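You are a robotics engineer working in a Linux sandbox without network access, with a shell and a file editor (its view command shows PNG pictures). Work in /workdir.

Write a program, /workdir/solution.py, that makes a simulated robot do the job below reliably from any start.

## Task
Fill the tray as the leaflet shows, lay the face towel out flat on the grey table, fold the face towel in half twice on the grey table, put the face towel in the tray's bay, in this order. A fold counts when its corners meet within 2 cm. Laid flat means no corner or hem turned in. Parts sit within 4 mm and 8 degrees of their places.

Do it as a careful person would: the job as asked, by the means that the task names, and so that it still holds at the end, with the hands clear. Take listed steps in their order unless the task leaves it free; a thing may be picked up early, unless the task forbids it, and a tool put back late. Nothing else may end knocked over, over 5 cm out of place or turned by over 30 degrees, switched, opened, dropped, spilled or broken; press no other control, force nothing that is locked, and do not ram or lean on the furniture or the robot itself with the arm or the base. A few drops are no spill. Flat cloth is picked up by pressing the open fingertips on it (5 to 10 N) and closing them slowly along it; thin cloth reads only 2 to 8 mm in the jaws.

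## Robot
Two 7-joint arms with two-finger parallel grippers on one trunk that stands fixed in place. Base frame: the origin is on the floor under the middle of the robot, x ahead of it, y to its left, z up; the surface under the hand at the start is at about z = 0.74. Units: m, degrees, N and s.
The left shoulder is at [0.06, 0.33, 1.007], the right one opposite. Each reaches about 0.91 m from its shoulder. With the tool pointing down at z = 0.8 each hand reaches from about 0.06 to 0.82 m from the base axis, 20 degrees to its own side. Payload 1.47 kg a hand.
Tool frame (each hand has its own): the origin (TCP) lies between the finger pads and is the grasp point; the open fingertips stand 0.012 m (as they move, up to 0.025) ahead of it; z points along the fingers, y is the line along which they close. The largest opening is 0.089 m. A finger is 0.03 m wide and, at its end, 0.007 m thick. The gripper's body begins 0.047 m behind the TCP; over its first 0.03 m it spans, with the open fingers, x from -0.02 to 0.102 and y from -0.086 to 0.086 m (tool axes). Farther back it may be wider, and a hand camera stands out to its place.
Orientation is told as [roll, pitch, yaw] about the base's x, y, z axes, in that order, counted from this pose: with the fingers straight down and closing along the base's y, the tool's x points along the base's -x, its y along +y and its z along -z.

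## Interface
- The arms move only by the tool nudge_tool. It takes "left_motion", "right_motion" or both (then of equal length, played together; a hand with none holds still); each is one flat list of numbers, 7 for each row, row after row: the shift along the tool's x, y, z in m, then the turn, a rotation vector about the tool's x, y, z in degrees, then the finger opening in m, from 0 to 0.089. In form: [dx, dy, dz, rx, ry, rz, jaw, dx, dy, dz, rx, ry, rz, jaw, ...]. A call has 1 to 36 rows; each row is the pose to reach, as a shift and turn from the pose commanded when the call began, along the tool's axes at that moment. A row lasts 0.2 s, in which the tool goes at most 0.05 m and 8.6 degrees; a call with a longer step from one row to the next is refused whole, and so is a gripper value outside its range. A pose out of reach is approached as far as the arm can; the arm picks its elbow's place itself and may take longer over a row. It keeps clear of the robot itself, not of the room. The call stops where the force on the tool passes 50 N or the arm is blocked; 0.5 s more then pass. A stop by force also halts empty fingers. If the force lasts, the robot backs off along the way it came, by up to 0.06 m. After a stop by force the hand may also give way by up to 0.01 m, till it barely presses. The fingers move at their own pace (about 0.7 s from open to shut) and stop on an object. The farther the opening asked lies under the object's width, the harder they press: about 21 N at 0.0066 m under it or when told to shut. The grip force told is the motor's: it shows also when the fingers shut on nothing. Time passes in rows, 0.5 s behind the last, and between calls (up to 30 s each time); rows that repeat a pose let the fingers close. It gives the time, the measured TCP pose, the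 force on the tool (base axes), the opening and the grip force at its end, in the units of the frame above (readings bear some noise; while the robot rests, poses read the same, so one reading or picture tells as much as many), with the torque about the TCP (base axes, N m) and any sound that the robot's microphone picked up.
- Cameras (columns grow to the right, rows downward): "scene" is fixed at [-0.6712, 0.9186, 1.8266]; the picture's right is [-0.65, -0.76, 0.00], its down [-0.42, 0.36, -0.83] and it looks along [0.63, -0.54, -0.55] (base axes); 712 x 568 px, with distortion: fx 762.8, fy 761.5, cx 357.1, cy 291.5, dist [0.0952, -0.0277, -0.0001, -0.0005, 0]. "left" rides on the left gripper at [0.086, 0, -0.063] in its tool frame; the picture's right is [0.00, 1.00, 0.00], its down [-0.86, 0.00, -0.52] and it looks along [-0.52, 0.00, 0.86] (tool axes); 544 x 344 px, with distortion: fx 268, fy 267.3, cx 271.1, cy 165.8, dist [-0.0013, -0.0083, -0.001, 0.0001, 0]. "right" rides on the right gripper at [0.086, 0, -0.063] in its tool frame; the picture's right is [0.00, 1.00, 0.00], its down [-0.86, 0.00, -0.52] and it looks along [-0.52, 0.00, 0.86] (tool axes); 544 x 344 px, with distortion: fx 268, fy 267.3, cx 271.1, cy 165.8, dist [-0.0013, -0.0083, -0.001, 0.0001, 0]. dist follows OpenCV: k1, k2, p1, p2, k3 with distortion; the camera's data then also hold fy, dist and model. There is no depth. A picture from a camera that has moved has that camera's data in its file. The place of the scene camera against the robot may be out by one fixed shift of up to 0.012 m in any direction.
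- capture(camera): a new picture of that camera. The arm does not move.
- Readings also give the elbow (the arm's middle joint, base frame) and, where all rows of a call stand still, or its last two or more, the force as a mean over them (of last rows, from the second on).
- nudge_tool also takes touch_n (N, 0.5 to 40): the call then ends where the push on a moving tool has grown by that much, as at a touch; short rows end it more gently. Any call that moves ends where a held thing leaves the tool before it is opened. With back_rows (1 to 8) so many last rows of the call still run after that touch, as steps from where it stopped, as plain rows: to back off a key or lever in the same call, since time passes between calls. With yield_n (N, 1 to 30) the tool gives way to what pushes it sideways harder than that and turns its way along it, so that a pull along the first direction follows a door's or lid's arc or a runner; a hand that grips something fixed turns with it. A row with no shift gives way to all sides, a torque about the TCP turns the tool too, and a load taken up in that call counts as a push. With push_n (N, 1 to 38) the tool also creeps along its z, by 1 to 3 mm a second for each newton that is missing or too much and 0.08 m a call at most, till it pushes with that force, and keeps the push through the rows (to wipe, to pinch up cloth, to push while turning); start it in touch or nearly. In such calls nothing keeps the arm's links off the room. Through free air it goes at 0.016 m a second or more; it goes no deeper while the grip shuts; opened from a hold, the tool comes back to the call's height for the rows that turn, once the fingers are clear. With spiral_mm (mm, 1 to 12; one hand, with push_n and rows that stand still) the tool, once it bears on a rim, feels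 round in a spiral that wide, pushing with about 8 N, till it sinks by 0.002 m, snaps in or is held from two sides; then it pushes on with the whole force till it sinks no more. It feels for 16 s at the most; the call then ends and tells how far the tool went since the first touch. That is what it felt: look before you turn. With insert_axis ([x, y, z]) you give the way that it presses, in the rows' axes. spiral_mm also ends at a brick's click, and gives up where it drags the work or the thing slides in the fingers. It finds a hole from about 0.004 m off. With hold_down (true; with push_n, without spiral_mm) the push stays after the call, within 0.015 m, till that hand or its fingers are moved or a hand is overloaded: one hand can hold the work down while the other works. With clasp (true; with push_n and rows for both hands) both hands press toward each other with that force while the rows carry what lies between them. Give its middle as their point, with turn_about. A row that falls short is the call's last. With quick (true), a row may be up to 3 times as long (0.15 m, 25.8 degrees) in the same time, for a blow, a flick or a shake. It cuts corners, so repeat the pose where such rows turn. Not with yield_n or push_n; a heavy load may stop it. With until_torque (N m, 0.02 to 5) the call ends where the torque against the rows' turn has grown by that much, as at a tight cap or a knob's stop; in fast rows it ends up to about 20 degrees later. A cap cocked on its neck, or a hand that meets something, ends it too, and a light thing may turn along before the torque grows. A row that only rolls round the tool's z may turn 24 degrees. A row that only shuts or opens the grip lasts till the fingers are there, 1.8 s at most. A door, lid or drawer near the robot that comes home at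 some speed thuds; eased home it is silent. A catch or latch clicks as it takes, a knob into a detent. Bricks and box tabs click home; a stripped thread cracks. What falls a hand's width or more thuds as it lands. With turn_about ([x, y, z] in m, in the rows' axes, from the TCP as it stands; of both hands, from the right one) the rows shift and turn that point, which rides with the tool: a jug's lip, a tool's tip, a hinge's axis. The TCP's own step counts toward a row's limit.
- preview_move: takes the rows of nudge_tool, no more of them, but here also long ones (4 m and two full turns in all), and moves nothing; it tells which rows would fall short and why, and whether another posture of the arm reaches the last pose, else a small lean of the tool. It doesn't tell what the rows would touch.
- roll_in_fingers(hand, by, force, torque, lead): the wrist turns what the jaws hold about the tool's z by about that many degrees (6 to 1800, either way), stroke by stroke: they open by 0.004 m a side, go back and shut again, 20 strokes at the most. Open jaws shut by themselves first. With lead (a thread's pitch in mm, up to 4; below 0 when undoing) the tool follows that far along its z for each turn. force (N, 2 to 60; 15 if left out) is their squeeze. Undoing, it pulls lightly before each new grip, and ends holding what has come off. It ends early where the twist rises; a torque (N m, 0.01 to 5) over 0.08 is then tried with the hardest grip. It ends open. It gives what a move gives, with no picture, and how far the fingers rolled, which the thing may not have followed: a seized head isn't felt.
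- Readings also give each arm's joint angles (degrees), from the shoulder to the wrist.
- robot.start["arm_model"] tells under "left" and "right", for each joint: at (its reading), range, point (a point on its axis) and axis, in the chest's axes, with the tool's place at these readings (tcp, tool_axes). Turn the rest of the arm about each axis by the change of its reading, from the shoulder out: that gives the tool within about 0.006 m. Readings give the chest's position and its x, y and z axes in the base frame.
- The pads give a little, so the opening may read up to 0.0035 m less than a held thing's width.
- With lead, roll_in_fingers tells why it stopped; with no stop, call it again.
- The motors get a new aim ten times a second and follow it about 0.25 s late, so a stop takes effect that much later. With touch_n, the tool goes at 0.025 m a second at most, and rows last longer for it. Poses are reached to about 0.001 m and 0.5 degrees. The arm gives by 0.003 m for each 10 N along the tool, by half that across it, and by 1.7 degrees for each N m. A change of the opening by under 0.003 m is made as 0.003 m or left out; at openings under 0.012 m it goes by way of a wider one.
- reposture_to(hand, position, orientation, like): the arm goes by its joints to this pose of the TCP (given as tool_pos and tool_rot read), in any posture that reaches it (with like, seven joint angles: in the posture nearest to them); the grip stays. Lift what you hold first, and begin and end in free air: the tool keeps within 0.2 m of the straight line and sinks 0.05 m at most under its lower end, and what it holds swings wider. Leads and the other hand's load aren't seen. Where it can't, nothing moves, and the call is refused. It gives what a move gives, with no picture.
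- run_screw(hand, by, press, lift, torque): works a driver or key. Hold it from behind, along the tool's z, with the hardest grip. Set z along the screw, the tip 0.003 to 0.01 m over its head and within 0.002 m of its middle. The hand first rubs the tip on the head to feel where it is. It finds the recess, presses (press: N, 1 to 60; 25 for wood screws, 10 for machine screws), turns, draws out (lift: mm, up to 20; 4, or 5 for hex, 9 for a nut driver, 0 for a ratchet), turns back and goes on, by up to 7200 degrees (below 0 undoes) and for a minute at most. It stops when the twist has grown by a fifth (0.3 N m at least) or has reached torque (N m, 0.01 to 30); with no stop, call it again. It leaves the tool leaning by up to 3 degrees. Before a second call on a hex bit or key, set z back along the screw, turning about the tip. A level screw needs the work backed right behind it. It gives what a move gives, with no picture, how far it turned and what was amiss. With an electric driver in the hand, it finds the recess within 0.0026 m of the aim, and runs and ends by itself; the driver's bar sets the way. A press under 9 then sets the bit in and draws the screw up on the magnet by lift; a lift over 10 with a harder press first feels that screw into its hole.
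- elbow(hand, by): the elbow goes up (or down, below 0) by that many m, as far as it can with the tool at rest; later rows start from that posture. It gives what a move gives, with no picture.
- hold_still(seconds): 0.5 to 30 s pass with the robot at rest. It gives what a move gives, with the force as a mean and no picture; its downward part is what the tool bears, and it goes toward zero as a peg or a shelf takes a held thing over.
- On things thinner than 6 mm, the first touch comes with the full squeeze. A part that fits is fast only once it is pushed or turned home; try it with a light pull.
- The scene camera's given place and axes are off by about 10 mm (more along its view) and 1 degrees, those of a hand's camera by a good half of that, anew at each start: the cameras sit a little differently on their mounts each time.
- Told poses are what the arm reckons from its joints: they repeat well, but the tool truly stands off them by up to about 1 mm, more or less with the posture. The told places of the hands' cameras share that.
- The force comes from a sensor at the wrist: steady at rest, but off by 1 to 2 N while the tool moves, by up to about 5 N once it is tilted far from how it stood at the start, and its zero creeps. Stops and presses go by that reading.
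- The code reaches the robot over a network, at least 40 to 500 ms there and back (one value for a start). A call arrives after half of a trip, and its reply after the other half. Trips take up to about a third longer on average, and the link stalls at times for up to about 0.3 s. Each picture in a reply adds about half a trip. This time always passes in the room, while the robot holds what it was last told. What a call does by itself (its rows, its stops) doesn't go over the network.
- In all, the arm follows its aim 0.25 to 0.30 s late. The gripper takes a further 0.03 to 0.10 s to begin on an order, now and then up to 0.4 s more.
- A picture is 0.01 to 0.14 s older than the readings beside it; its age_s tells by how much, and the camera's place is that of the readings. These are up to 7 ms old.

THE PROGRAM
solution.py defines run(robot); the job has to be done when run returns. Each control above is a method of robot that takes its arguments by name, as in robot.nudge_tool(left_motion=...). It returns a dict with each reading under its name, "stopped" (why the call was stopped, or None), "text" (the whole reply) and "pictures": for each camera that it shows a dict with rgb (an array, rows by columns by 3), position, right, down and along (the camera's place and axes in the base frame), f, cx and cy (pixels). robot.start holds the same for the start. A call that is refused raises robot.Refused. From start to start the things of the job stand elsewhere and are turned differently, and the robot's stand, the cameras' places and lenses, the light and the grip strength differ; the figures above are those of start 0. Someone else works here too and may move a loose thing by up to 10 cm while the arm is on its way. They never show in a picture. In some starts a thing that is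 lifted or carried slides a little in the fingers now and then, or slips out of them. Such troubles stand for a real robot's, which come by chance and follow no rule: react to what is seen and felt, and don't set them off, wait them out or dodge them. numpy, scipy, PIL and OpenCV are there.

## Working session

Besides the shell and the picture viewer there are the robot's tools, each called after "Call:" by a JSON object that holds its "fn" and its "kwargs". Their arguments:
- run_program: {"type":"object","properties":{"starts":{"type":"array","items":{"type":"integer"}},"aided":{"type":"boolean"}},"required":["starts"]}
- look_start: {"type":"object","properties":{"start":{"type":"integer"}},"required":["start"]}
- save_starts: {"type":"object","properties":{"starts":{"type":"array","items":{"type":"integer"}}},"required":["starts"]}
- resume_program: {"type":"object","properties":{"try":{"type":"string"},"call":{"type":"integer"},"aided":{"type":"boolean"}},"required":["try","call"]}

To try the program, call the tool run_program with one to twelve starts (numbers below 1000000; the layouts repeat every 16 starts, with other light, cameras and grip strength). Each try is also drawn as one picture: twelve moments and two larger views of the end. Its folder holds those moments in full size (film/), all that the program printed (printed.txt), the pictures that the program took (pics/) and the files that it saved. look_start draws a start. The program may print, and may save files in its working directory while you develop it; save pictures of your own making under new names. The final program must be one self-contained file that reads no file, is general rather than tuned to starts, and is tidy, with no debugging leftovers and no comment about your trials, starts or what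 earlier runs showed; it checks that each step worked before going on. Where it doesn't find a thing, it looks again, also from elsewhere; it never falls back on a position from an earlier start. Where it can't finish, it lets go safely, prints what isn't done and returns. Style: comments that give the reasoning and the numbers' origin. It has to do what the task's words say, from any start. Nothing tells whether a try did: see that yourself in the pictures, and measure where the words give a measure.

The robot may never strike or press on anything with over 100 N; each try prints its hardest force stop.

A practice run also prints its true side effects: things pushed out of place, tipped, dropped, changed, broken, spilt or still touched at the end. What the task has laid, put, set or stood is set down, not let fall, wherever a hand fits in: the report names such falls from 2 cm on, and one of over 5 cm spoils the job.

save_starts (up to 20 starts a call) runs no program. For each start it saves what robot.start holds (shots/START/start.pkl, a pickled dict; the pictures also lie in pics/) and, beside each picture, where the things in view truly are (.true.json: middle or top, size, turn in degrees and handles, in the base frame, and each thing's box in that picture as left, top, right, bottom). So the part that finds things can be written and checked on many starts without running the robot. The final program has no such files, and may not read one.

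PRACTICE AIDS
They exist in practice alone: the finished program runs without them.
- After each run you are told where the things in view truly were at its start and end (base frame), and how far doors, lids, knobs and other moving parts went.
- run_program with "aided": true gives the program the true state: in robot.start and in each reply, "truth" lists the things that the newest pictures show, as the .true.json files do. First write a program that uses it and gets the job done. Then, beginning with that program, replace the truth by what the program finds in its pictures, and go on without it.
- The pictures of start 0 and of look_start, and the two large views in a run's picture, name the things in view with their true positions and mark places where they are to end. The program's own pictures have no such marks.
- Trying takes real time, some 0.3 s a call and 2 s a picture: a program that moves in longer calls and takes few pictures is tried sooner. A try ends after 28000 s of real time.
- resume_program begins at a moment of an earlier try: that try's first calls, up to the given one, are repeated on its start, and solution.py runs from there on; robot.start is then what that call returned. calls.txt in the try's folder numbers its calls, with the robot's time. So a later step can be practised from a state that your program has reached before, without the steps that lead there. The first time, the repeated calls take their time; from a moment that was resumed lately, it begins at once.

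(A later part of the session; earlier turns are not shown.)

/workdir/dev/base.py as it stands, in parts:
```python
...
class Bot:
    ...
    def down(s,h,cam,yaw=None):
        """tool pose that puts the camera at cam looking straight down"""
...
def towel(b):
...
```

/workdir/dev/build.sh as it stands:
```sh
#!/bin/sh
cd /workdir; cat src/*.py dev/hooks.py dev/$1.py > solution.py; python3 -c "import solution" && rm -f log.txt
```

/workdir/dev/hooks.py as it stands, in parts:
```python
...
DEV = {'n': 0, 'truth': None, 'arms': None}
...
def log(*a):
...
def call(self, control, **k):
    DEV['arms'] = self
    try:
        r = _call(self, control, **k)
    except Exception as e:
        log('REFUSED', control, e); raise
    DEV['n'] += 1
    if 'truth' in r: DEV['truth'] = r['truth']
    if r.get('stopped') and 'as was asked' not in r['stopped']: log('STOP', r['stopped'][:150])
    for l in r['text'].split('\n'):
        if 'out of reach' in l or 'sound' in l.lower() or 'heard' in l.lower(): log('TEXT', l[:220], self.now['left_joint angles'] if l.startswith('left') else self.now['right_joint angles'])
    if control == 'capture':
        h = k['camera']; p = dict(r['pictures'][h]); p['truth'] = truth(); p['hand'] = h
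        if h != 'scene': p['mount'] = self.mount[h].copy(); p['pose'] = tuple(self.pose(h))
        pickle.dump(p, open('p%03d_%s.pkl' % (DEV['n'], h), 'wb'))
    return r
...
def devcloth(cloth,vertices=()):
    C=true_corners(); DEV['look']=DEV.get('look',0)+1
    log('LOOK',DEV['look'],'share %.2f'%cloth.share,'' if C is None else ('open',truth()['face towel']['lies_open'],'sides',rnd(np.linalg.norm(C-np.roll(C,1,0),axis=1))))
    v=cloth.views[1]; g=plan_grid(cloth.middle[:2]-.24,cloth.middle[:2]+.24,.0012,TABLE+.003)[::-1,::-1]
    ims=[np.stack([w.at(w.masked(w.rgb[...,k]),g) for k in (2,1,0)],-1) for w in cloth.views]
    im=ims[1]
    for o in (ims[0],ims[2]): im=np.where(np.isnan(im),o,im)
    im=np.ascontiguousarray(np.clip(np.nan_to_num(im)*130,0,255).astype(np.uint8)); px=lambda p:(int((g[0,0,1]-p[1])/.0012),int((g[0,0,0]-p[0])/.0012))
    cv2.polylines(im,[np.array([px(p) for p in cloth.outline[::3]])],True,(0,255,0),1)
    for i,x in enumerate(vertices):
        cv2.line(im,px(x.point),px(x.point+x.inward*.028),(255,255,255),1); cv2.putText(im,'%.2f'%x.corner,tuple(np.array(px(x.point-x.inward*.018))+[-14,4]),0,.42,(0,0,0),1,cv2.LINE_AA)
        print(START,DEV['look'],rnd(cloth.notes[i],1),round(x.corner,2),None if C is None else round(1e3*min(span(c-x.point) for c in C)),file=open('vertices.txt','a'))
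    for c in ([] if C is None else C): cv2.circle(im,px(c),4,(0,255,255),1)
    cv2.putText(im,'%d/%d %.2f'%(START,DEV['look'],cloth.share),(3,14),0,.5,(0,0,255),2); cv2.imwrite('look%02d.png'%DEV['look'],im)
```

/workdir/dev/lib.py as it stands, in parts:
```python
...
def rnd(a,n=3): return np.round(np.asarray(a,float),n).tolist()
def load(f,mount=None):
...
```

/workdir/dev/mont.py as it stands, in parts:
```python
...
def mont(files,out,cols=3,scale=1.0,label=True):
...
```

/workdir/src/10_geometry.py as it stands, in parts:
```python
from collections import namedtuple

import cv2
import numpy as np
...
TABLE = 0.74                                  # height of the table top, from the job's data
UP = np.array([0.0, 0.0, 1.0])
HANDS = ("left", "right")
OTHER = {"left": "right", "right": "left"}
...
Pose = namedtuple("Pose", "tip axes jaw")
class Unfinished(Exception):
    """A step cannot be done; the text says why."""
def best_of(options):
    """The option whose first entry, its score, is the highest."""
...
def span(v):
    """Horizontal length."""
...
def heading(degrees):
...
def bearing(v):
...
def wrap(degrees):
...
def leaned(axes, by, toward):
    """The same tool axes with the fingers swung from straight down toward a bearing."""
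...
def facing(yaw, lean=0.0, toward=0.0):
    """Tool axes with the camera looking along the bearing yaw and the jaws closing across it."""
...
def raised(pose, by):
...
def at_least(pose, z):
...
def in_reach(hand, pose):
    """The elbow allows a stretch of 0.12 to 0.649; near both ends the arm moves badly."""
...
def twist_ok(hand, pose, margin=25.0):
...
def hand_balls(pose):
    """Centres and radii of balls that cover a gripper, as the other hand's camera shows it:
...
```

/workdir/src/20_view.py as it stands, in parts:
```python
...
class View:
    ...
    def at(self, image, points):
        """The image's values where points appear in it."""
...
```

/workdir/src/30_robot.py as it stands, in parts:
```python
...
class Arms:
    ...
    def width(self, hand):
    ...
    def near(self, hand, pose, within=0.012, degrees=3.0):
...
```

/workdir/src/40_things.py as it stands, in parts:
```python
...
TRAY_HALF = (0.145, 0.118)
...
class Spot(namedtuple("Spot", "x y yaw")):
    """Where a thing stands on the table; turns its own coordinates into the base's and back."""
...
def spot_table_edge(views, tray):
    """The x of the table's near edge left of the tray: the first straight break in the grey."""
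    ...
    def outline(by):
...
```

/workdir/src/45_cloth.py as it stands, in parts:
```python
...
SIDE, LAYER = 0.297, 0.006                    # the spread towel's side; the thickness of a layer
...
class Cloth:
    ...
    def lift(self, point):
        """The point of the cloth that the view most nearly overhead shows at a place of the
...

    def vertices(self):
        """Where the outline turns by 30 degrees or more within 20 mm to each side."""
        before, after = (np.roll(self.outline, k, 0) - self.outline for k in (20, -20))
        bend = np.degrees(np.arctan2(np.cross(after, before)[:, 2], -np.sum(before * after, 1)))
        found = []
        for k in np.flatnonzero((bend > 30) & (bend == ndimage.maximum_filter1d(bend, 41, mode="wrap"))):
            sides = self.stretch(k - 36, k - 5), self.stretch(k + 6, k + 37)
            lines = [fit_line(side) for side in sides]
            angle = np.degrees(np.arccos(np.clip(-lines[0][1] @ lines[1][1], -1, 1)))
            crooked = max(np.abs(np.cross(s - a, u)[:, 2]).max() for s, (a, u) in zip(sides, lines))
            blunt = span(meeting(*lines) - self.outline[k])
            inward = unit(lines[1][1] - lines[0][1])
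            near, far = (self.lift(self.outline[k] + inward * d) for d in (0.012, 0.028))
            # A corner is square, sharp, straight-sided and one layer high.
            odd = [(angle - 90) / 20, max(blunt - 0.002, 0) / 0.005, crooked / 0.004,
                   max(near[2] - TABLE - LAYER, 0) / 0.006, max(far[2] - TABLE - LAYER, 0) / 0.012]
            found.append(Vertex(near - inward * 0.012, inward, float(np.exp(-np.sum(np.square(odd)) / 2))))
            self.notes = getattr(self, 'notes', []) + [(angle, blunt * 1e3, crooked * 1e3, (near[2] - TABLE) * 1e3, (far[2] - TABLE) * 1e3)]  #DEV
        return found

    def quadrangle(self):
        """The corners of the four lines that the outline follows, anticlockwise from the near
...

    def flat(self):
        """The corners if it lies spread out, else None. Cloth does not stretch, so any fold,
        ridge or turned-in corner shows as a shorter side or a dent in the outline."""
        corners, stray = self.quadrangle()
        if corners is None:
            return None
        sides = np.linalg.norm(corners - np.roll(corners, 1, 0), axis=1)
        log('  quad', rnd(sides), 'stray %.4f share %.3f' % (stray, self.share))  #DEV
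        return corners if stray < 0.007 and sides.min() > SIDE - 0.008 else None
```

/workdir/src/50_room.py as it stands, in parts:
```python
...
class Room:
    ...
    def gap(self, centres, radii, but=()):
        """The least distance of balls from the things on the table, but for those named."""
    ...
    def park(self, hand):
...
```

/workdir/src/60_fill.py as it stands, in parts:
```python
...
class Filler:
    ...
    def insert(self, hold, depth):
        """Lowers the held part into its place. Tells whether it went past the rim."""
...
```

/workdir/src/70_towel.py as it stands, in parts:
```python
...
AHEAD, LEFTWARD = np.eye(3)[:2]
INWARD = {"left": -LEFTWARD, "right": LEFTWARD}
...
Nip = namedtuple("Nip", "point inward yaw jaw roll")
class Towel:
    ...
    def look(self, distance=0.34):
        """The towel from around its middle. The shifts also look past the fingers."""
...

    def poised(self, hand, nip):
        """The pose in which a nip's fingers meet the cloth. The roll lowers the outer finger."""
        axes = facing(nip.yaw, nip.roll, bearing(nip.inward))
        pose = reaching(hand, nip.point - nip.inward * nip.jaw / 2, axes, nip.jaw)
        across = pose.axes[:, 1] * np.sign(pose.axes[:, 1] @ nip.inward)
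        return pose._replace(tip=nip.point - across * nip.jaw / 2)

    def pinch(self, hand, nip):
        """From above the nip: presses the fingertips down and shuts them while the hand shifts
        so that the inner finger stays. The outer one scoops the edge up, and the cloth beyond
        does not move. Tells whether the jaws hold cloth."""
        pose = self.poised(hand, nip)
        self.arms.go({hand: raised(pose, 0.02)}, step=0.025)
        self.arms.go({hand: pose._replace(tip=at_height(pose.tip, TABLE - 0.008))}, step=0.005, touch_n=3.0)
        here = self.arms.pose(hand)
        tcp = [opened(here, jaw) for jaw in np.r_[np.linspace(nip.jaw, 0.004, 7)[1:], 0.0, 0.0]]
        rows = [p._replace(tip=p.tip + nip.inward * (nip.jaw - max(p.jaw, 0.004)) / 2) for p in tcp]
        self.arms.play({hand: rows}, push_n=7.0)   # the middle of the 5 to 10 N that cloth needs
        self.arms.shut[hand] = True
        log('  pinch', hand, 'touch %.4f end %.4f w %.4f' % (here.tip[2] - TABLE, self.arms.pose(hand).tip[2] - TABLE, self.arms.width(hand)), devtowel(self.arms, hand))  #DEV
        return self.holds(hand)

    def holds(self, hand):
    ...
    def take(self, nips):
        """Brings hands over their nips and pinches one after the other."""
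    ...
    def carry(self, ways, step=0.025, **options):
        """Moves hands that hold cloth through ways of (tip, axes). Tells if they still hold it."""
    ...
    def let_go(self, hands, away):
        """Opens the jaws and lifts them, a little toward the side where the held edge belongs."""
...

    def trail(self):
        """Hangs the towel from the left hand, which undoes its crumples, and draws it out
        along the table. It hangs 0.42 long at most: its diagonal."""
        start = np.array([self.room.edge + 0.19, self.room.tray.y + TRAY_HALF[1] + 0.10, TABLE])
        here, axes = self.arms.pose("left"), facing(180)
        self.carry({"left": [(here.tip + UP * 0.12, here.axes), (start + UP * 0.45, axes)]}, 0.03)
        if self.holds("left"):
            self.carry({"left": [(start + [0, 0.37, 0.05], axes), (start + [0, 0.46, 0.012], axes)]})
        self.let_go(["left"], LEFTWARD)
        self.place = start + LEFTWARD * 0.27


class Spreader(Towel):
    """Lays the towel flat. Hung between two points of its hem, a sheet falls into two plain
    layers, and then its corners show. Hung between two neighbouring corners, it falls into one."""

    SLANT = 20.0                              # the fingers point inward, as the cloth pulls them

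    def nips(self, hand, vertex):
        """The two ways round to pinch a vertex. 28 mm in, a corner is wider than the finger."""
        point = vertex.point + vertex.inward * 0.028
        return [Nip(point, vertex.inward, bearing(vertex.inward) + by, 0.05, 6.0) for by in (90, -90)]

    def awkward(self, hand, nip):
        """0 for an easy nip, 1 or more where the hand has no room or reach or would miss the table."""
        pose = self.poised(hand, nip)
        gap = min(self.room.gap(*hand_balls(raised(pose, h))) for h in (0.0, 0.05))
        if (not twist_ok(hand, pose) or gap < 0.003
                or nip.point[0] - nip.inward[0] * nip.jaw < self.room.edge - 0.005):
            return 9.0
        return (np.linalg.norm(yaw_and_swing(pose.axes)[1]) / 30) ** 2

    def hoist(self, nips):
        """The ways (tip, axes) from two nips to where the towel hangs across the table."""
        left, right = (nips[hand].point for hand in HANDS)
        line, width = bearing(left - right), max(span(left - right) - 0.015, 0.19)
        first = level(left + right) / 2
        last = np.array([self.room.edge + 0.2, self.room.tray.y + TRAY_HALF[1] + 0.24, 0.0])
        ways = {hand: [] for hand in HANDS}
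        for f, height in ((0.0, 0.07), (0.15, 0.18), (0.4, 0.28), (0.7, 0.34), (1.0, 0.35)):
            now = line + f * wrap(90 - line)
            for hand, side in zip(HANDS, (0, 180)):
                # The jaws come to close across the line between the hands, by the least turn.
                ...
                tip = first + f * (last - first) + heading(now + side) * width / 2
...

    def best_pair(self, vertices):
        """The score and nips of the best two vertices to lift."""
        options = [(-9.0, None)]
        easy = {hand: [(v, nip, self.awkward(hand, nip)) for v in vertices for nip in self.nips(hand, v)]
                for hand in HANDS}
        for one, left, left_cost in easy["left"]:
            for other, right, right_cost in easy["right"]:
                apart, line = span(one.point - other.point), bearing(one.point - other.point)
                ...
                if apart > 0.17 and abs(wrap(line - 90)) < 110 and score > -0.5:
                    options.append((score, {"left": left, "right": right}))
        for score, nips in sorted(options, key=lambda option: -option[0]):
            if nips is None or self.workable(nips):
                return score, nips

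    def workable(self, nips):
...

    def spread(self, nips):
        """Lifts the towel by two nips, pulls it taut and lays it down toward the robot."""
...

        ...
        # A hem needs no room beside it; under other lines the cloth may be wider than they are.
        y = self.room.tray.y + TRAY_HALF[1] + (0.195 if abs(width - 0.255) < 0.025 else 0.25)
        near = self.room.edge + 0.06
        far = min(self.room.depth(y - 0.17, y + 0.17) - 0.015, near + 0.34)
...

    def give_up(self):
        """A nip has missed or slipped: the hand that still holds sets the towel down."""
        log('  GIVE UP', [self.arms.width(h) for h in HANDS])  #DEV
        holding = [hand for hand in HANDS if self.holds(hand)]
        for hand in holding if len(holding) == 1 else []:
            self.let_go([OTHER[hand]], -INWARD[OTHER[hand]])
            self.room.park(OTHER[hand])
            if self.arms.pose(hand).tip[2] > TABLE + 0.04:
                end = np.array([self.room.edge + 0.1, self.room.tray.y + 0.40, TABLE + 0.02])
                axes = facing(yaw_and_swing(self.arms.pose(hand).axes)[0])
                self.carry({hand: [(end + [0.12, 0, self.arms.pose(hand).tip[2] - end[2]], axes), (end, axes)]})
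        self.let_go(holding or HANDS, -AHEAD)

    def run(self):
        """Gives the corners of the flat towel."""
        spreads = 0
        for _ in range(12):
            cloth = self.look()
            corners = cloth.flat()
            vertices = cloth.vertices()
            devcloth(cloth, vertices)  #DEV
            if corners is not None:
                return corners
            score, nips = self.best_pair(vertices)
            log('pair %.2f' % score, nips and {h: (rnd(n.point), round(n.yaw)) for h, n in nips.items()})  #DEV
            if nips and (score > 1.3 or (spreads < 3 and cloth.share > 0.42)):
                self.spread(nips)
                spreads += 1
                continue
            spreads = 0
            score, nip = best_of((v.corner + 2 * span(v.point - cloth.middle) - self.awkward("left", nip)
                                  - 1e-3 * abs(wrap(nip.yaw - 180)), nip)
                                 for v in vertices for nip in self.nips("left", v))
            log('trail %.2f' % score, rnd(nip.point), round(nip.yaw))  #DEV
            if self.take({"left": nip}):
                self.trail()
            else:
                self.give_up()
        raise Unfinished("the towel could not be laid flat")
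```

Call:
{"fn": "run_program", "kwargs": {"starts": [0,6], "aided": true}}

```text
start 0: the program ran to its end; ended at 236 s after 82 calls; force stops 0; side effects: none; picture: runs/016_start0/film.png
truly, at the start (base frame, m): small soap dish middle [0.271, -0.368, 0.751], turned 2.0 degrees; bath foam bottle middle [0.435, -0.279, 0.782], turned 3.0 degrees; lip balm stick middle [0.355, -0.342, 0.771], turned -43.0 degrees; body oil bottle middle [0.233, -0.275, 0.776], turned 54.0 degrees; foot soak jar middle [0.532, -0.431, 0.766], turned -95.0 degrees; round guest soap middle [0.541, -0.295, 0.751], turned -22.0 degrees; face towel middle [0.396, 0.225, 0.757], its own corners [[0.352, 0.264, 0.743], [0.299, 0.169, 0.743], [0.554, 0.208, 0.743], [0.37, 0.334, 0.751]], 40% lying open; grey table top [0.57, 0.109, 0.74], turned 90.0 degrees; tray's bay top [0.361, -0.117, 0.746], turned 90.0 degrees; guest tray middle [0.395, -0.117, 0.751], turned -90.0 degrees; leaflet middle [0.727, 0.175, 0.873], turned -86.0 degrees
truly, at the end (base frame, m): small soap dish middle [0.271, -0.368, 0.751], turned 2.0 degrees; bath foam bottle middle [0.435, -0.279, 0.782], turned 3.0 degrees; lip balm stick middle [0.355, -0.342, 0.771], turned -43.0 degrees; body oil bottle middle [0.233, -0.275, 0.776], turned 54.0 degrees; foot soak jar middle [0.532, -0.431, 0.766], turned -95.0 degrees; round guest soap middle [0.541, -0.295, 0.751], turned -22.0 degrees; face towel middle [0.387, 0.237, 0.743], its own corners [[0.526, 0.079, 0.745], [0.232, 0.102, 0.748], [0.245, 0.394, 0.748], [0.541, 0.376, 0.752]], 100% lying open; grey table top [0.57, 0.109, 0.74], turned 90.0 degrees; tray's bay top [0.361, -0.117, 0.746], turned 90.0 degrees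; leaflet middle [0.727, 0.175, 0.873], turned -86.0 degrees; guest tray middle [0.395, -0.117, 0.751], turned -90.0 degrees

start 6: the program ran to its end; ended at 520 s after 194 calls; force stops 0; side effects: none; picture: runs/016_start6/film.png
truly, at the start (base frame, m): small soap dish middle [0.75, -0.361, 0.751], turned -162.0 degrees; bath foam bottle middle [0.88, -0.253, 0.782], turned 1.0 degrees; lip balm stick middle [0.53, -0.309, 0.771], turned -5.0 degrees; body oil bottle middle [0.587, -0.323, 0.776], turned -175.0 degrees; foot soak jar middle [0.646, -0.356, 0.766], turned 121.0 degrees; round guest soap middle [0.709, -0.251, 0.751], turned 60.0 degrees; face towel middle [0.633, 0.264, 0.757], its own corners [[0.599, 0.331, 0.743], [0.51, 0.251, 0.743], [0.748, 0.189, 0.743], [0.751, 0.354, 0.745]], 41% lying open; grey table top [0.77, 0.159, 0.74], turned 90.0 degrees; tray's bay top [0.561, -0.066, 0.746], turned 90.0 degrees; guest tray middle [0.595, -0.066, 0.751], turned -90.0 degrees
truly, at the end (base frame, m): small soap dish middle [0.75, -0.361, 0.751], turned -162.0 degrees; bath foam bottle middle [0.88, -0.253, 0.782], turned 1.0 degrees; lip balm stick middle [0.53, -0.309, 0.771], turned -5.0 degrees; body oil bottle middle [0.587, -0.323, 0.776], turned -175.0 degrees; foot soak jar middle [0.646, -0.356, 0.766], turned 121.0 degrees; round guest soap middle [0.709, -0.251, 0.751], turned 60.0 degrees; face towel middle [0.587, 0.251, 0.743], its own corners [[0.448, 0.126, 0.743], [0.735, 0.103, 0.746], [0.729, 0.401, 0.743], [0.436, 0.389, 0.748]], 99% lying open; grey table top [0.77, 0.159, 0.74], turned 90.0 degrees; tray's bay top [0.561, -0.066, 0.746], turned 90.0 degrees; leaflet middle [0.9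, 0.139, 0.873], turned -89.0 degrees; guest tray middle [0.595, -0.066, 0.751], turned -90.0 degrees
```

```bash
cd /workdir; tail -n +3 runs/016_start0/log.txt | cut -c1-220; echo; tail -n +3 runs/016_start6/log.txt | cut -c1-200; python3 dev/mont.py tmp/m.png 5 0.85 runs/016_start0/look*.png runs/016_start6/look*.png
```

```text
[20 55s] tray [0.395, -0.118, 0.095] edge 0.1990076694499207 leaflet [0.628, 0.163, 4.0] {'soap dish': [0.271, -0.369, 0.74], 'soap': [0.541, -0.296, 0.74], 'foot soak jar': [0.533, -0.432, 0.74], 'lip balm': [0.356, -0.
[26 66s]   quad [0.205, 0.134, 0.199, 0.233] stray 0.0352 share 0.390
[26 66s] LOOK 1 share 0.39 ('open', 0.4, 'sides', [0.073, 0.109, 0.258, 0.223])
[26 66s] pair 0.80 {'left': ([0.387, 0.308, 0.753], -147), 'right': ([0.525, 0.207, 0.746], -88)}
[26 66s] trail 1.05 [0.525, 0.207, 0.746] -268
[30 83s]   pinch left touch 0.0043 end 0.0038 w 0.0044 corner2 [-0.0, -1.0, 1.0]
[40 106s]   quad [0.277, 0.135, 0.405, 0.156] stray 0.0689 share 0.483
[40 106s] LOOK 2 share 0.48 ('open', 0.5, 'sides', [0.233, 0.289, 0.112, 0.201])
[40 106s] pair 1.04 {'left': ([0.309, 0.375, 0.753], 89), 'right': ([0.432, 0.19, 0.747], 209)}
[44 119s]   pinch left touch 0.0080 end 0.0066 w 0.0040 corner3 [31.0, -4.0, -4.0]
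[47 130s]   pinch right touch 0.0034 end 0.0032 w 0.0040 corner0 [-0.0, -0.0, 2.0]
[49 143s]   stretched 0.304 [-0.1, -1.4, -0.1] [0.6, 2.0, -0.1] [0.0036, 0.0036] corner3 [-7.0, -44.0, -45.0]
[59 168s]   quad [0.299, 0.311, 0.3, 0.255] stray 0.0302 share 0.942
[59 168s] LOOK 3 share 0.94 ('open', 0.94, 'sides', [0.255, 0.294, 0.294, 0.2])
[59 168s] pair 1.71 {'left': ([0.447, 0.438, 0.747], -31), 'right': ([0.5, 0.192, 0.749], 236)}
[60 175s] TEXT right hand out of reach, approached as far as the arm can: row 22 (row 22: joint 1 at its end (1 is at the shoulder); short by 0.03 m and 4.0 degrees) [175.2, -68.5, -92.8, 81.2, -67.1, 89.5, 29.6]
[62 178s] TEXT right hand out of reach, approached as far as the arm can: row 2 (row 2: joint 1 at its end (1 is at the shoulder); short by 0.029 m and 4.0 degrees) [175.3, -68.4, -92.9, 81.2, -67.0, 89.5, 29.6]
[67 195s]   pinch left touch 0.0041 end 0.0038 w 0.0044 corner2 [-1.0, 1.0, 5.0]
[70 202s]   pinch right touch 0.0033 end 0.0033 w 0.0044 corner1 [2.0, -0.0, 6.0]
[72 211s]   stretched 0.287 [-0.8, -2.4, 0.3] [0.4, 2.4, -0.1] [0.0024, 0.0044] corner2 [-0.0, 4.0, 6.0]
[82 235s]   quad [0.298, 0.297, 0.301, 0.298] stray 0.0035 share 1.009
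[82 235s] LOOK 4 share 1.01 ('open', 1.0, 'sides', [0.297, 0.295, 0.292, 0.297])
[82 235s] flat [[0.233, 0.097, 0.743], [0.529, 0.078, 0.743], [0.545, 0.378, 0.743], [0.248, 0.395, 0.743]]

[20 54s] tray [0.594, -0.066, 0.085] edge 0.4015333057943832 leaflet [0.804, 0.141, 0.0] {'soap dish': [0.75, -0.361, 0.74], 'soap': [0.708, -0.25, 0.74], 'foot soak jar': [0.645, -0.355, 0.74], 'lip 
[26 66s]   quad [0.126, 0.264, 0.218, 0.187] stray 0.0213 share 0.407
[26 66s] LOOK 1 share 0.41 ('open', 0.41, 'sides', [0.154, 0.12, 0.246, 0.165])
[26 66s] pair 0.65 {'left': ([0.728, 0.335, 0.748], -234), 'right': ([0.54, 0.251, 0.748], 89)}
[26 66s] trail 1.10 [0.728, 0.335, 0.748] -234
[30 82s]   pinch left touch 0.0035 end 0.0033 w 0.0065 corner3 [0.0, 2.0, 7.0]
[40 104s]   quad [0.297, 0.253, 0.202, 0.239] stray 0.0297 share 0.653
[40 104s] LOOK 2 share 0.65 ('open', 0.66, 'sides', [0.293, 0.221, 0.154, 0.23])
[40 104s] pair 1.02 {'left': ([0.594, 0.6, 0.748], -183), 'right': ([0.461, 0.394, 0.749], 108)}
[44 122s]   pinch left touch 0.0036 end 0.0031 w 0.0060 corner3 [-1.0, 2.0, 6.0]
[47 128s] TEXT right hand out of reach, approached as far as the arm can: row 6 (row 6: the arm is stretched; short by 0.002 m and 0.0 degrees) [55.9, 84.7, 32.7, 23.1, -42.0, 52.4, 145.5]
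[47 128s]   pinch right touch 0.0138 end 0.0117 w 0.0045 corner0 [-14.0, 3.0, -8.0]
[48 134s]   GIVE UP [0.006, 0.0]
[66 167s]   quad [0.123, 0.155, 0.158, 0.186] stray 0.0221 share 0.265
[66 167s] LOOK 3 share 0.27 ('open', 0.27, 'sides', [0.065, 0.116, 0.124, 0.047])
[66 167s] pair -9.00 None
[66 167s] trail 0.15 [0.649, 0.396, 0.762] -217
[70 183s]   pinch left touch 0.0109 end 0.0114 w 0.0075 corner1 [7.0, -69.0, -8.0]
[86 217s]   quad [0.243, 0.101, 0.309, 0.148] stray 0.0380 share 0.353
[86 217s] LOOK 4 share 0.35 ('open', 0.36, 'sides', [0.064, 0.22, 0.167, 0.107])
[86 217s] pair -9.00 None
[86 217s] trail 0.69 [0.54, 0.491, 0.748] 139
[90 229s]   pinch left touch 0.0036 end 0.0034 w 0.0027 corner2 [-1.0, 0.0, 2.0]
[100 251s]   quad [0.185, 0.298, 0.194, 0.294] stray 0.0410 share 0.539
[100 251s] LOOK 5 share 0.54 ('open', 0.55, 'sides', [0.166, 0.142, 0.228, 0.267])
[100 251s] pair 0.55 {'left': ([0.593, 0.605, 0.747], -169), 'right': ([0.577, 0.294, 0.758], 155)}
[104 268s]   pinch left touch 0.0034 end 0.0034 w 0.0045 corner2 [-3.0, 0.0, 9.0]
[107 275s] TEXT right hand out of reach, approached as far as the arm can: row 4 (row 4: the arm is stretched; short by 0.001 m and 0.0 degrees) [42.8, 83.6, 35.2, 23.9, -37.0, 59.0, 81.8]
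[107 275s]   pinch right touch 0.0099 end 0.0059 w 0.0195 corner0 [20.0, -0.0, -4.0]
[109 287s]   stretched 0.394 [0.1, -1.7, -0.1] [0.4, 2.5, -0.1] [0.004, 0.0032] corner2 [0.0, 1.0, 10.0]
[124 316s]   quad [0.186, 0.291, 0.333, 0.258] stray 0.0566 share 0.498
[124 316s] LOOK 6 share 0.50 ('open', 0.52, 'sides', [0.283, 0.204, 0.272, 0.288])
[124 316s] pair 0.71 {'left': ([0.615, 0.288, 0.747], -80), 'right': ([0.484, 0.122, 0.762], 216)}
[128 333s]   pinch left touch 0.0035 end 0.0036 w 0.0053 corner3 [1.0, -0.0, 1.0]
[131 345s]   pinch right touch 0.0079 end 0.0095 w 0.0073 corner0 [-21.0, -45.0, -6.0]
[133 356s]   stretched 0.278 [0.1, -2.4, -0.4] [-0.1, 2.6, -0.1] [0.0047, 0.0055] corner3 [2.0, -0.0, 2.0]
[142 378s]   quad [0.284, 0.201, 0.307, 0.32] stray 0.0256 share 0.842
[142 378s] LOOK 7 share 0.84 ('open', 0.83, 'sides', [0.251, 0.144, 0.291, 0.296])
[142 378s] pair 0.99 {'left': ([0.698, 0.315, 0.748], -239), 'right': ([0.45, 0.352, 0.746], -139)}
[146 396s]   pinch left touch 0.0039 end 0.0033 w 0.0040 corner2 [0.0, -1.0, 2.0]
[149 403s]   pinch right touch 0.0112 end 0.0092 w 0.0015 corner3 [4.0, 2.0, -0.0]
[150 405s] STOP stopped in row 4 (right hand): the held thing left the tool; the commanded pose is now the measured one
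[150 405s]   GIVE UP [0.004, 0.0]
[162 428s]   quad [0.283, 0.17, 0.312, 0.201] stray 0.0206 share 0.595
[162 428s] LOOK 8 share 0.60 ('open', 0.6, 'sides', [0.248, 0.101, 0.287, 0.082])
[162 428s] pair 0.10 {'left': ([0.578, 0.345, 0.758], -45), 'right': ([0.469, 0.121, 0.75], 132)}
[162 428s] trail 0.32 [0.578, 0.345, 0.758] -225
[166 444s]   pinch left touch 0.0045 end 0.0062 w 0.0065 corner2 [-83.0, -1.0, 10.0]
[176 466s]   quad [0.278, 0.173, 0.261, 0.187] stray 0.0226 share 0.538
[176 466s] LOOK 9 share 0.54 ('open', 0.55, 'sides', [0.282, 0.081, 0.27, 0.075])
[176 466s] pair -0.07 {'left': ([0.48, 0.527, 0.748], 79), 'right': ([0.599, 0.321, 0.755], 179)}
[180 483s]   pinch left touch 0.0036 end 0.0031 w 0.0055 corner3 [-3.0, 1.0, 10.0]
[183 489s] TEXT right hand out of reach, approached as far as the arm can: row 5 (row 5: the arm is stretched; short by 0.0 m and 0.0 degrees) [-123.3, -87.3, 139.3, 22.2, 51.9, 47.3, 37.7]
[183 489s]   pinch right touch 0.0177 end 0.0142 w 0.0115 corner0 [-6.0, -2.0, -4.0]
[185 498s]   stretched 0.26 [0.1, -2.1, -0.3] [-0.2, 1.9, 0.4] [0.0055, 0.0045] corner3 [-1.0, 4.0, 9.0]
[194 519s]   quad [0.29, 0.295, 0.303, 0.299] stray 0.0057 share 0.994
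[194 519s] LOOK 10 share 0.99 ('open', 0.99, 'sides', [0.263, 0.288, 0.298, 0.293])
[194 519s] flat [[0.445, 0.106, 0.743], [0.739, 0.1, 0.743], [0.735, 0.403, 0.743], [0.436, 0.396, 0.743]]
```

View /workdir/tmp/m.png

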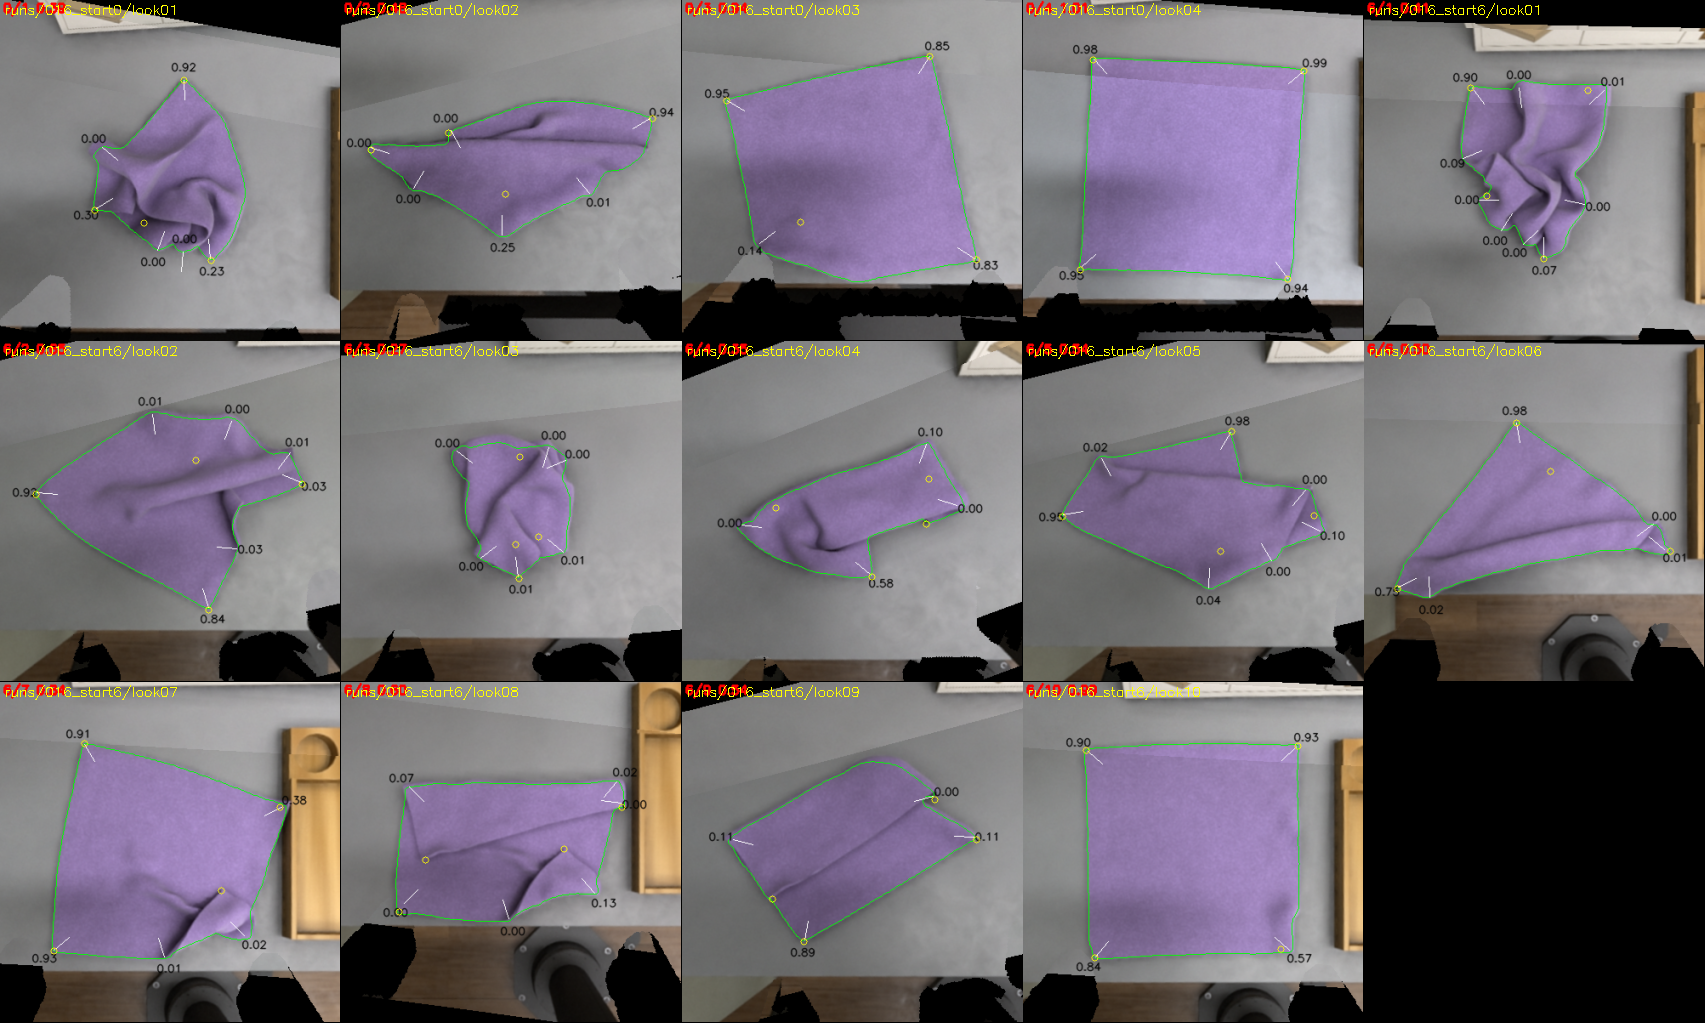

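```bash
cd /workdir; cat runs/016_start*/vertices.txt | awk '{print}' | awk -F'] ' '{split($2,a," "); if (a[1]>0.2 || a[2]<8) print}' | cut -c1-70 | column -c 200; cat > dev/t.py <<'E'
from lib import *
for s,tr in ((0,Spot(.395,-.117,0)),(6,Spot(.595,-.066,0))):
    fs=sorted(glob.glob(f'runs/016_start{s}/p*left.pkl'))[5:]
    print([ (lambda e:e and rnd(e-(tr.x-.185),3))(spot_table_edge([load(f)],tr)) for f in fs[:15]])
E
python3 dev/t.py
```

```text
[None, -0.012, None, None, -0.012, None, None, -0.012, None, None, -0.01, None]
[None, -0.009, None, None, -0.009, None, None, -0.009, -0.006, -0.006, -0.009, -0.006, None, -0.009, None]bash: column: command not found
```

```bash
cd /workdir; cat runs/016_start*/vertices.txt | awk -F'] ' '{split($2,a," "); if (a[1]>0.2 || a[2]<8) print}' | cut -c1-60 | paste - - - | expand -t 4; cat > dev/t.py <<'E'
from lib import *
v=load(sorted(glob.glob('runs/016_start6/p*left.pkl'))[6]); print(rnd(v.place))
x=np.arange(.39,.425,.002); P=np.stack([x,x*0+.3,x*0+.74],-1); print(rnd(x-.41)); print(rnd(v.at(v.light,P),2))
E
python3 dev/t.py
```

```text
0 1 [83.0, 3.1, 0.3, 6.0, 5.0] 0.92 1   0 1 [96.9, 1.9, 2.9, 13.0, 14.0] 0.3 3  0 1 [91.4, 3.7, 5.5, 8.0, 17.0] 0.23 3
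0 2 [92.7, 2.9, 0.6, 7.0, 8.0] 0.94 3   0 2 [163.8, 27.9, 5.6, 13.0, 31.0] 0.0 6    0 2 [37.4, 17.0, 1.3, 11.0, 19.0] 0.0 4
0 2 [109.5, 3.8, 0.6, 13.0, 13.0] 0.25 58   0 3 [84.3, 2.7, 0.6, 9.0, 6.0] 0.83 3   0 3 [94.2, 2.3, 0.3, 9.0, 8.0] 0.85 1
0 3 [87.4, 3.0, 0.3, 7.0, 7.0] 0.95 1   0 4 [92.4, 1.6, 0.4, 8.0, 6.0] 0.94 1   0 4 [90.5, 2.4, 0.4, 6.0, 5.0] 0.99 1
0 4 [89.4, 2.4, 0.4, 7.0, 5.0] 0.98 1   0 4 [84.2, 1.9, 0.5, 6.0, 4.0] 0.95 3   6 1 [95.8, 2.4, 0.3, 8.0, 7.0] 0.9 2
6 1 [109.6, 7.5, 4.8, 8.0, 22.0] 0.07 2 6 2 [86.2, 2.7, 0.3, 9.0, 8.0] 0.84 3   6 2 [89.9, 3.1, 0.7, 7.0, 37.0] 0.03 3
6 2 [91.5, 2.6, 0.6, 8.0, 7.0] 0.92 2   6 3 [116.0, 0.5, 0.5, 18.0, 31.0] 0.01 2    6 4 [83.3, 3.7, 0.9, 8.0, 16.0] 0.58 3
6 5 [89.0, 1.9, 0.4, 7.0, 7.0] 0.98 1   6 5 [94.4, 1.7, 0.6, 7.0, 6.0] 0.95 3   6 6 [90.3, 2.4, 0.2, 7.0, 6.0] 0.98 1
6 6 [87.6, 1.4, 0.3, 8.0, 14.0] 0.75 3  6 7 [88.4, 3.5, 0.5, 14.0, 8.0] 0.38 4  6 7 [90.9, 1.7, 0.3, 8.0, 9.0] 0.91 1
6 7 [89.2, 3.6, 0.8, 6.0, 6.0] 0.93 2   6 8 [128.4, 8.0, 4.5, 17.0, 20.0] 0.0 7 6 9 [95.8, 2.6, 0.5, 8.0, 7.0] 0.89 2
6 9 [64.4, 2.8, 0.5, 15.0, 15.0] 0.11 5 6 9 [109.9, 9.1, 6.3, 30.0, 32.0] 0.0 5 6 10 [89.8, 1.7, 0.4, 12.0, 10.0] 0.57 12
6 10 [88.5, 1.9, 0.6, 8.0, 6.0] 0.93 1  6 10 [90.7, 3.5, 0.5, 8.0, 7.0] 0.9 2   6 10 [98.3, 2.3, 1.0, 8.0, 6.0] 0.84 2
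[0.521, 0.268, 1.072]
[-0.02, -0.018, -0.016, -0.014, -0.012, -0.01, -0.008, -0.006, -0.004, -0.002, 0.0, 0.002, 0.004, 0.006, 0.008, 0.01, 0.012, 0.014]
[0.48, 0.48, 0.48, 0.49, 0.51, 0.61, 0.91, 1.07, 1.08, 1.08, 1.09, 1.09, 1.08, 1.09, 1.09, 1.09, 1.09, 1.09]
```

```bash
cd /workdir; python3 - <<'E'
def sub(f,a,b):
    s=open(f).read(); assert s.count(a)==1,(f,a,s.count(a)); open(f,'w').write(s.replace(a,b))
f='src/45_cloth.py'
sub(f,'''                   max(near[2] - TABLE - LAYER, 0) / 0.006, max(far[2] - TABLE - LAYER, 0) / 0.012]''',
'''                   max(near[2] - TABLE - LAYER - 0.002, 0) / 0.003, max(far[2] - TABLE - LAYER, 0) / 0.016]''')
sub(f,'''    def flat(self):
        """The corners if it lies spread out, else None. Cloth does not stretch, so any fold,
        ridge or turned-in corner shows as a shorter side or a dent in the outline."""
        corners, stray = self.quadrangle()
        if corners is None:
            return None
''','''    def flat(self):
        """The corners if it lies spread out, else None. Cloth does not stretch, so a fold or a
        ridge shows as a short side or a dent, and a turned-in corner is blunt or thick."""
        corners, stray = self.quadrangle()
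        if corners is None or sum(v.corner > 0.65 for v in self.vertices) < 4:
            return None
''')
sub(f,"stray < 0.007","stray < 0.0055")
sub(f,"    def vertices(self):","    @cached_property\n    def vertices(self):")
sub('src/10_geometry.py',"from collections import namedtuple\n","from collections import namedtuple\nfrom functools import cached_property\n")
f='src/70_towel.py'
s=open(f).read()
a=s.index('    def poised('); b=s.index('    def pinch(')
s=s[:a]+'''    def poised(self, hand, nip):
        """The pose in which a nip's fingers meet the cloth, or None if it is out of reach.
        The roll lowers the outer finger. A lean for reach goes about the closing line, so that
        both fingertips still touch, and the hand moves over to bring their low ends to the nip."""
        for pitch in sorted(range(-24, 25, 3), key=abs):
            axes = leaned(facing(nip.yaw, nip.roll, bearing(nip.inward)), pitch, nip.yaw)
            across = axes[:, 1] * np.sign(axes[:, 1] @ nip.inward)
            over = heading(nip.yaw) * np.clip(pitch / 15, -1, 1) * 0.008
            pose = Pose(nip.point + over - across * nip.jaw / 2, axes, nip.jaw)
            if in_reach(hand, pose) and in_reach(hand, raised(pose, 0.11)):
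                return pose
        return None

'''+s[b:]
a=s.index('    def trail('); b=s.index('class Spreader')
s=s[:a]+'''    def trail(self, hand):
        """Hangs the towel from one hand, which undoes its crumples, and draws it out along
        the table toward the tray. It hangs 0.42 long at most: its diagonal."""
        end = np.array([self.room.edge + 0.19, self.room.tray.y + TRAY_HALF[1] + 0.065, TABLE])
        here, axes = self.arms.pose(hand), facing(180)
        if self.carry({hand: [(at_least(here, TABLE + 0.12).tip, here.axes), (end + [0, 0.45, 0.44], axes)]}, 0.03):
            self.carry({hand: [(end + [0, 0.07, 0.045], axes), (end + UP * 0.012, axes)]})
        self.let_go([hand], -LEFTWARD)
        self.place = end + LEFTWARD * 0.18


'''+s[b:]
a=s.index('    def nips('); b=s.index('    def hoist(')
s=s[:a]+'''    def nips(self, hand, vertex):
        """The ways to pinch a vertex, each after its cost. 28 mm in, a corner is wider than
        the finger. Closing along the line that halves it, and upright, holds best."""
        found = []
        for askew in (0, -18, 18, -35, 35):
            inward = heading(bearing(vertex.inward) + askew)
            for by in (90, -90):
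                nip = Nip(vertex.point + vertex.inward * 0.028, inward, bearing(inward) + by, 0.05, 6.0)
                pose = self.poised(hand, nip)
                if (pose and twist_ok(hand, pose, 30) and (nip.point - inward * nip.jaw)[0] > self.room.edge
                        and min(self.room.gap(*hand_balls(raised(pose, h))) for h in (0.0, 0.05)) > 0.003):
                    found.append(((pose.axes[2, 0] / 0.6) ** 2 + (askew / 120) ** 2, nip))
        return found

'''+s[b:]
s=s.replace('''        easy = {hand: [(v, nip, self.awkward(hand, nip)) for v in vertices for nip in self.nips(hand, v)]
                for hand in HANDS}
        for one, left, left_cost in easy["left"]:
            for other, right, right_cost in easy["right"]:''','''        easy = {hand: [(v, *option) for v in vertices for option in self.nips(hand, v)] for hand in HANDS}
        for one, left_cost, left in easy["left"]:
            for other, right_cost, right in easy["right"]:''')
s=s.replace('''options.append((score, {"left": left, "right": right}))''','''options.append((score, {"left": left, "right": right}, min(one.corner, other.corner) > 0.6))''')
s=s.replace('''        options = [(-9.0, None)]
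''','''        options = [(-9.0, None, False)]
''')
s=s.replace('''        for score, nips in sorted(options, key=lambda option: -option[0]):
            if nips is None or self.workable(nips):
                return score, nips
''','''        options.sort(key=lambda option: -option[0])
        return next(option for option in options if option[1] is None or self.workable(option[1]))
''')
s=s.replace('"""The score and nips of the best two vertices to lift."""','"""The best two vertices to lift: their score, their nips, and whether both are corners."""')
s=s.replace("def spread(self, nips):","def spread(self, nips, corners):")
s=s.replace("(0.195 if abs(width - 0.255) < 0.025 else 0.25)","(0.2 if corners and width < SIDE else 0.27)")
s=s.replace("near = self.room.edge + 0.06","near = self.room.edge + 0.075")
s=s.replace("TRAY_HALF[1] + 0.24, 0.0]","TRAY_HALF[1] + 0.25, 0.0]")
a=s.index('    def give_up(')
s=s[:a]+'''    def give_up(self):
        """A nip has missed or slipped: a hand that still has the towel aloft lays it down."""
        log('  GIVE UP', [self.arms.width(h) for h in HANDS])  #DEV
        holding = [hand for hand in HANDS if self.holds(hand)]
        if holding and self.arms.pose(holding[0]).tip[2] > TABLE + 0.03:
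            free = OTHER[holding[0]]
            self.let_go([free], -INWARD[free])
            self.room.park(free)
            self.trail(holding[0])
        else:
            self.let_go(HANDS, np.zeros(3))

    def run(self):
        """Gives the corners of the flat towel."""
        spreads = 0
        for _ in range(16):
            cloth = self.look()
            corners = cloth.flat()
            devcloth(cloth, cloth.vertices)  #DEV
            if corners is not None:
                return corners
            score, nips, both = self.best_pair(cloth.vertices)
            log('pair %.2f' % score, nips and {h: (rnd(n.point), round(n.yaw)) for h, n in nips.items()})  #DEV
            if nips and (both or (spreads < 2 and cloth.share > 0.44 and score > 0.3)):
                self.spread(nips, both)
                spreads += 1
                continue
            spreads = 0
            score, nip = best_of([(-9.0, None)] + [
                (v.corner + 2 * span(v.point - cloth.middle) - cost - 1e-3 * abs(wrap(nip.yaw - 180)), nip)
                for v in cloth.vertices for cost, nip in self.nips("left", v)])
            if nip is None:
                raise Unfinished("the towel lies out of reach")
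            log('trail %.2f' % score, rnd(nip.point), round(nip.yaw))  #DEV
            if self.take({"left": nip}):
                self.trail("left")
            else:
                self.give_up()
        raise Unfinished("the towel could not be laid flat")
'''
open(f,'w').write(s)
sub('dev/hooks.py',"    if 'truth' in r: DEV['truth'] = r['truth']\n","""    if 'truth' in r: DEV['truth'] = r['truth']
    for h in HANDS:
        e = r.get(h + '_elbow')
        if e is not None and control != 'capture' and e[2] < .92: log('LOW ELBOW', h, e, r[h + '_joint angles'])
""")
sub('dev/hooks.py',"(3,14),0,.5,(0,0,255),2)","(3,392),0,.6,(0,255,255),2)")
E
cat > dev/looks.py <<'E'
import sys,glob,cv2,re
sys.path.insert(0,'/workdir/dev')
from mont import mont
fs=[f for a in sys.argv[3:] for f in sorted(glob.glob('runs/'+a+'/look*.png') if '/' not in a else glob.glob('runs/'+a+'.png'))]
mont([cv2.imread(f) for f in fs],'tmp/m.png',int(sys.argv[1]),float(sys.argv[2]))
E
cat > dev/sum1.sh <<'E'
for d in runs/$1_start*; do echo "$d $(grep -o 'LOOK [0-9]* share [0-9.]*\|^.*] trail\|stretched [0-9.]*\|GIVE UP\|UNFINISHED.*\|] flat\|LOW ELBOW\|REFUSED' $d/log.txt | sed 's/LOOK [0-9]* share //; s/.*] trail/T/; s/stretched /S/' | uniq | tr '\n' ' ') $(tail -1 $d/log.txt | cut -d']' -f1)"; done
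E
sh dev/build.sh f1
```

```text
(no output)
```

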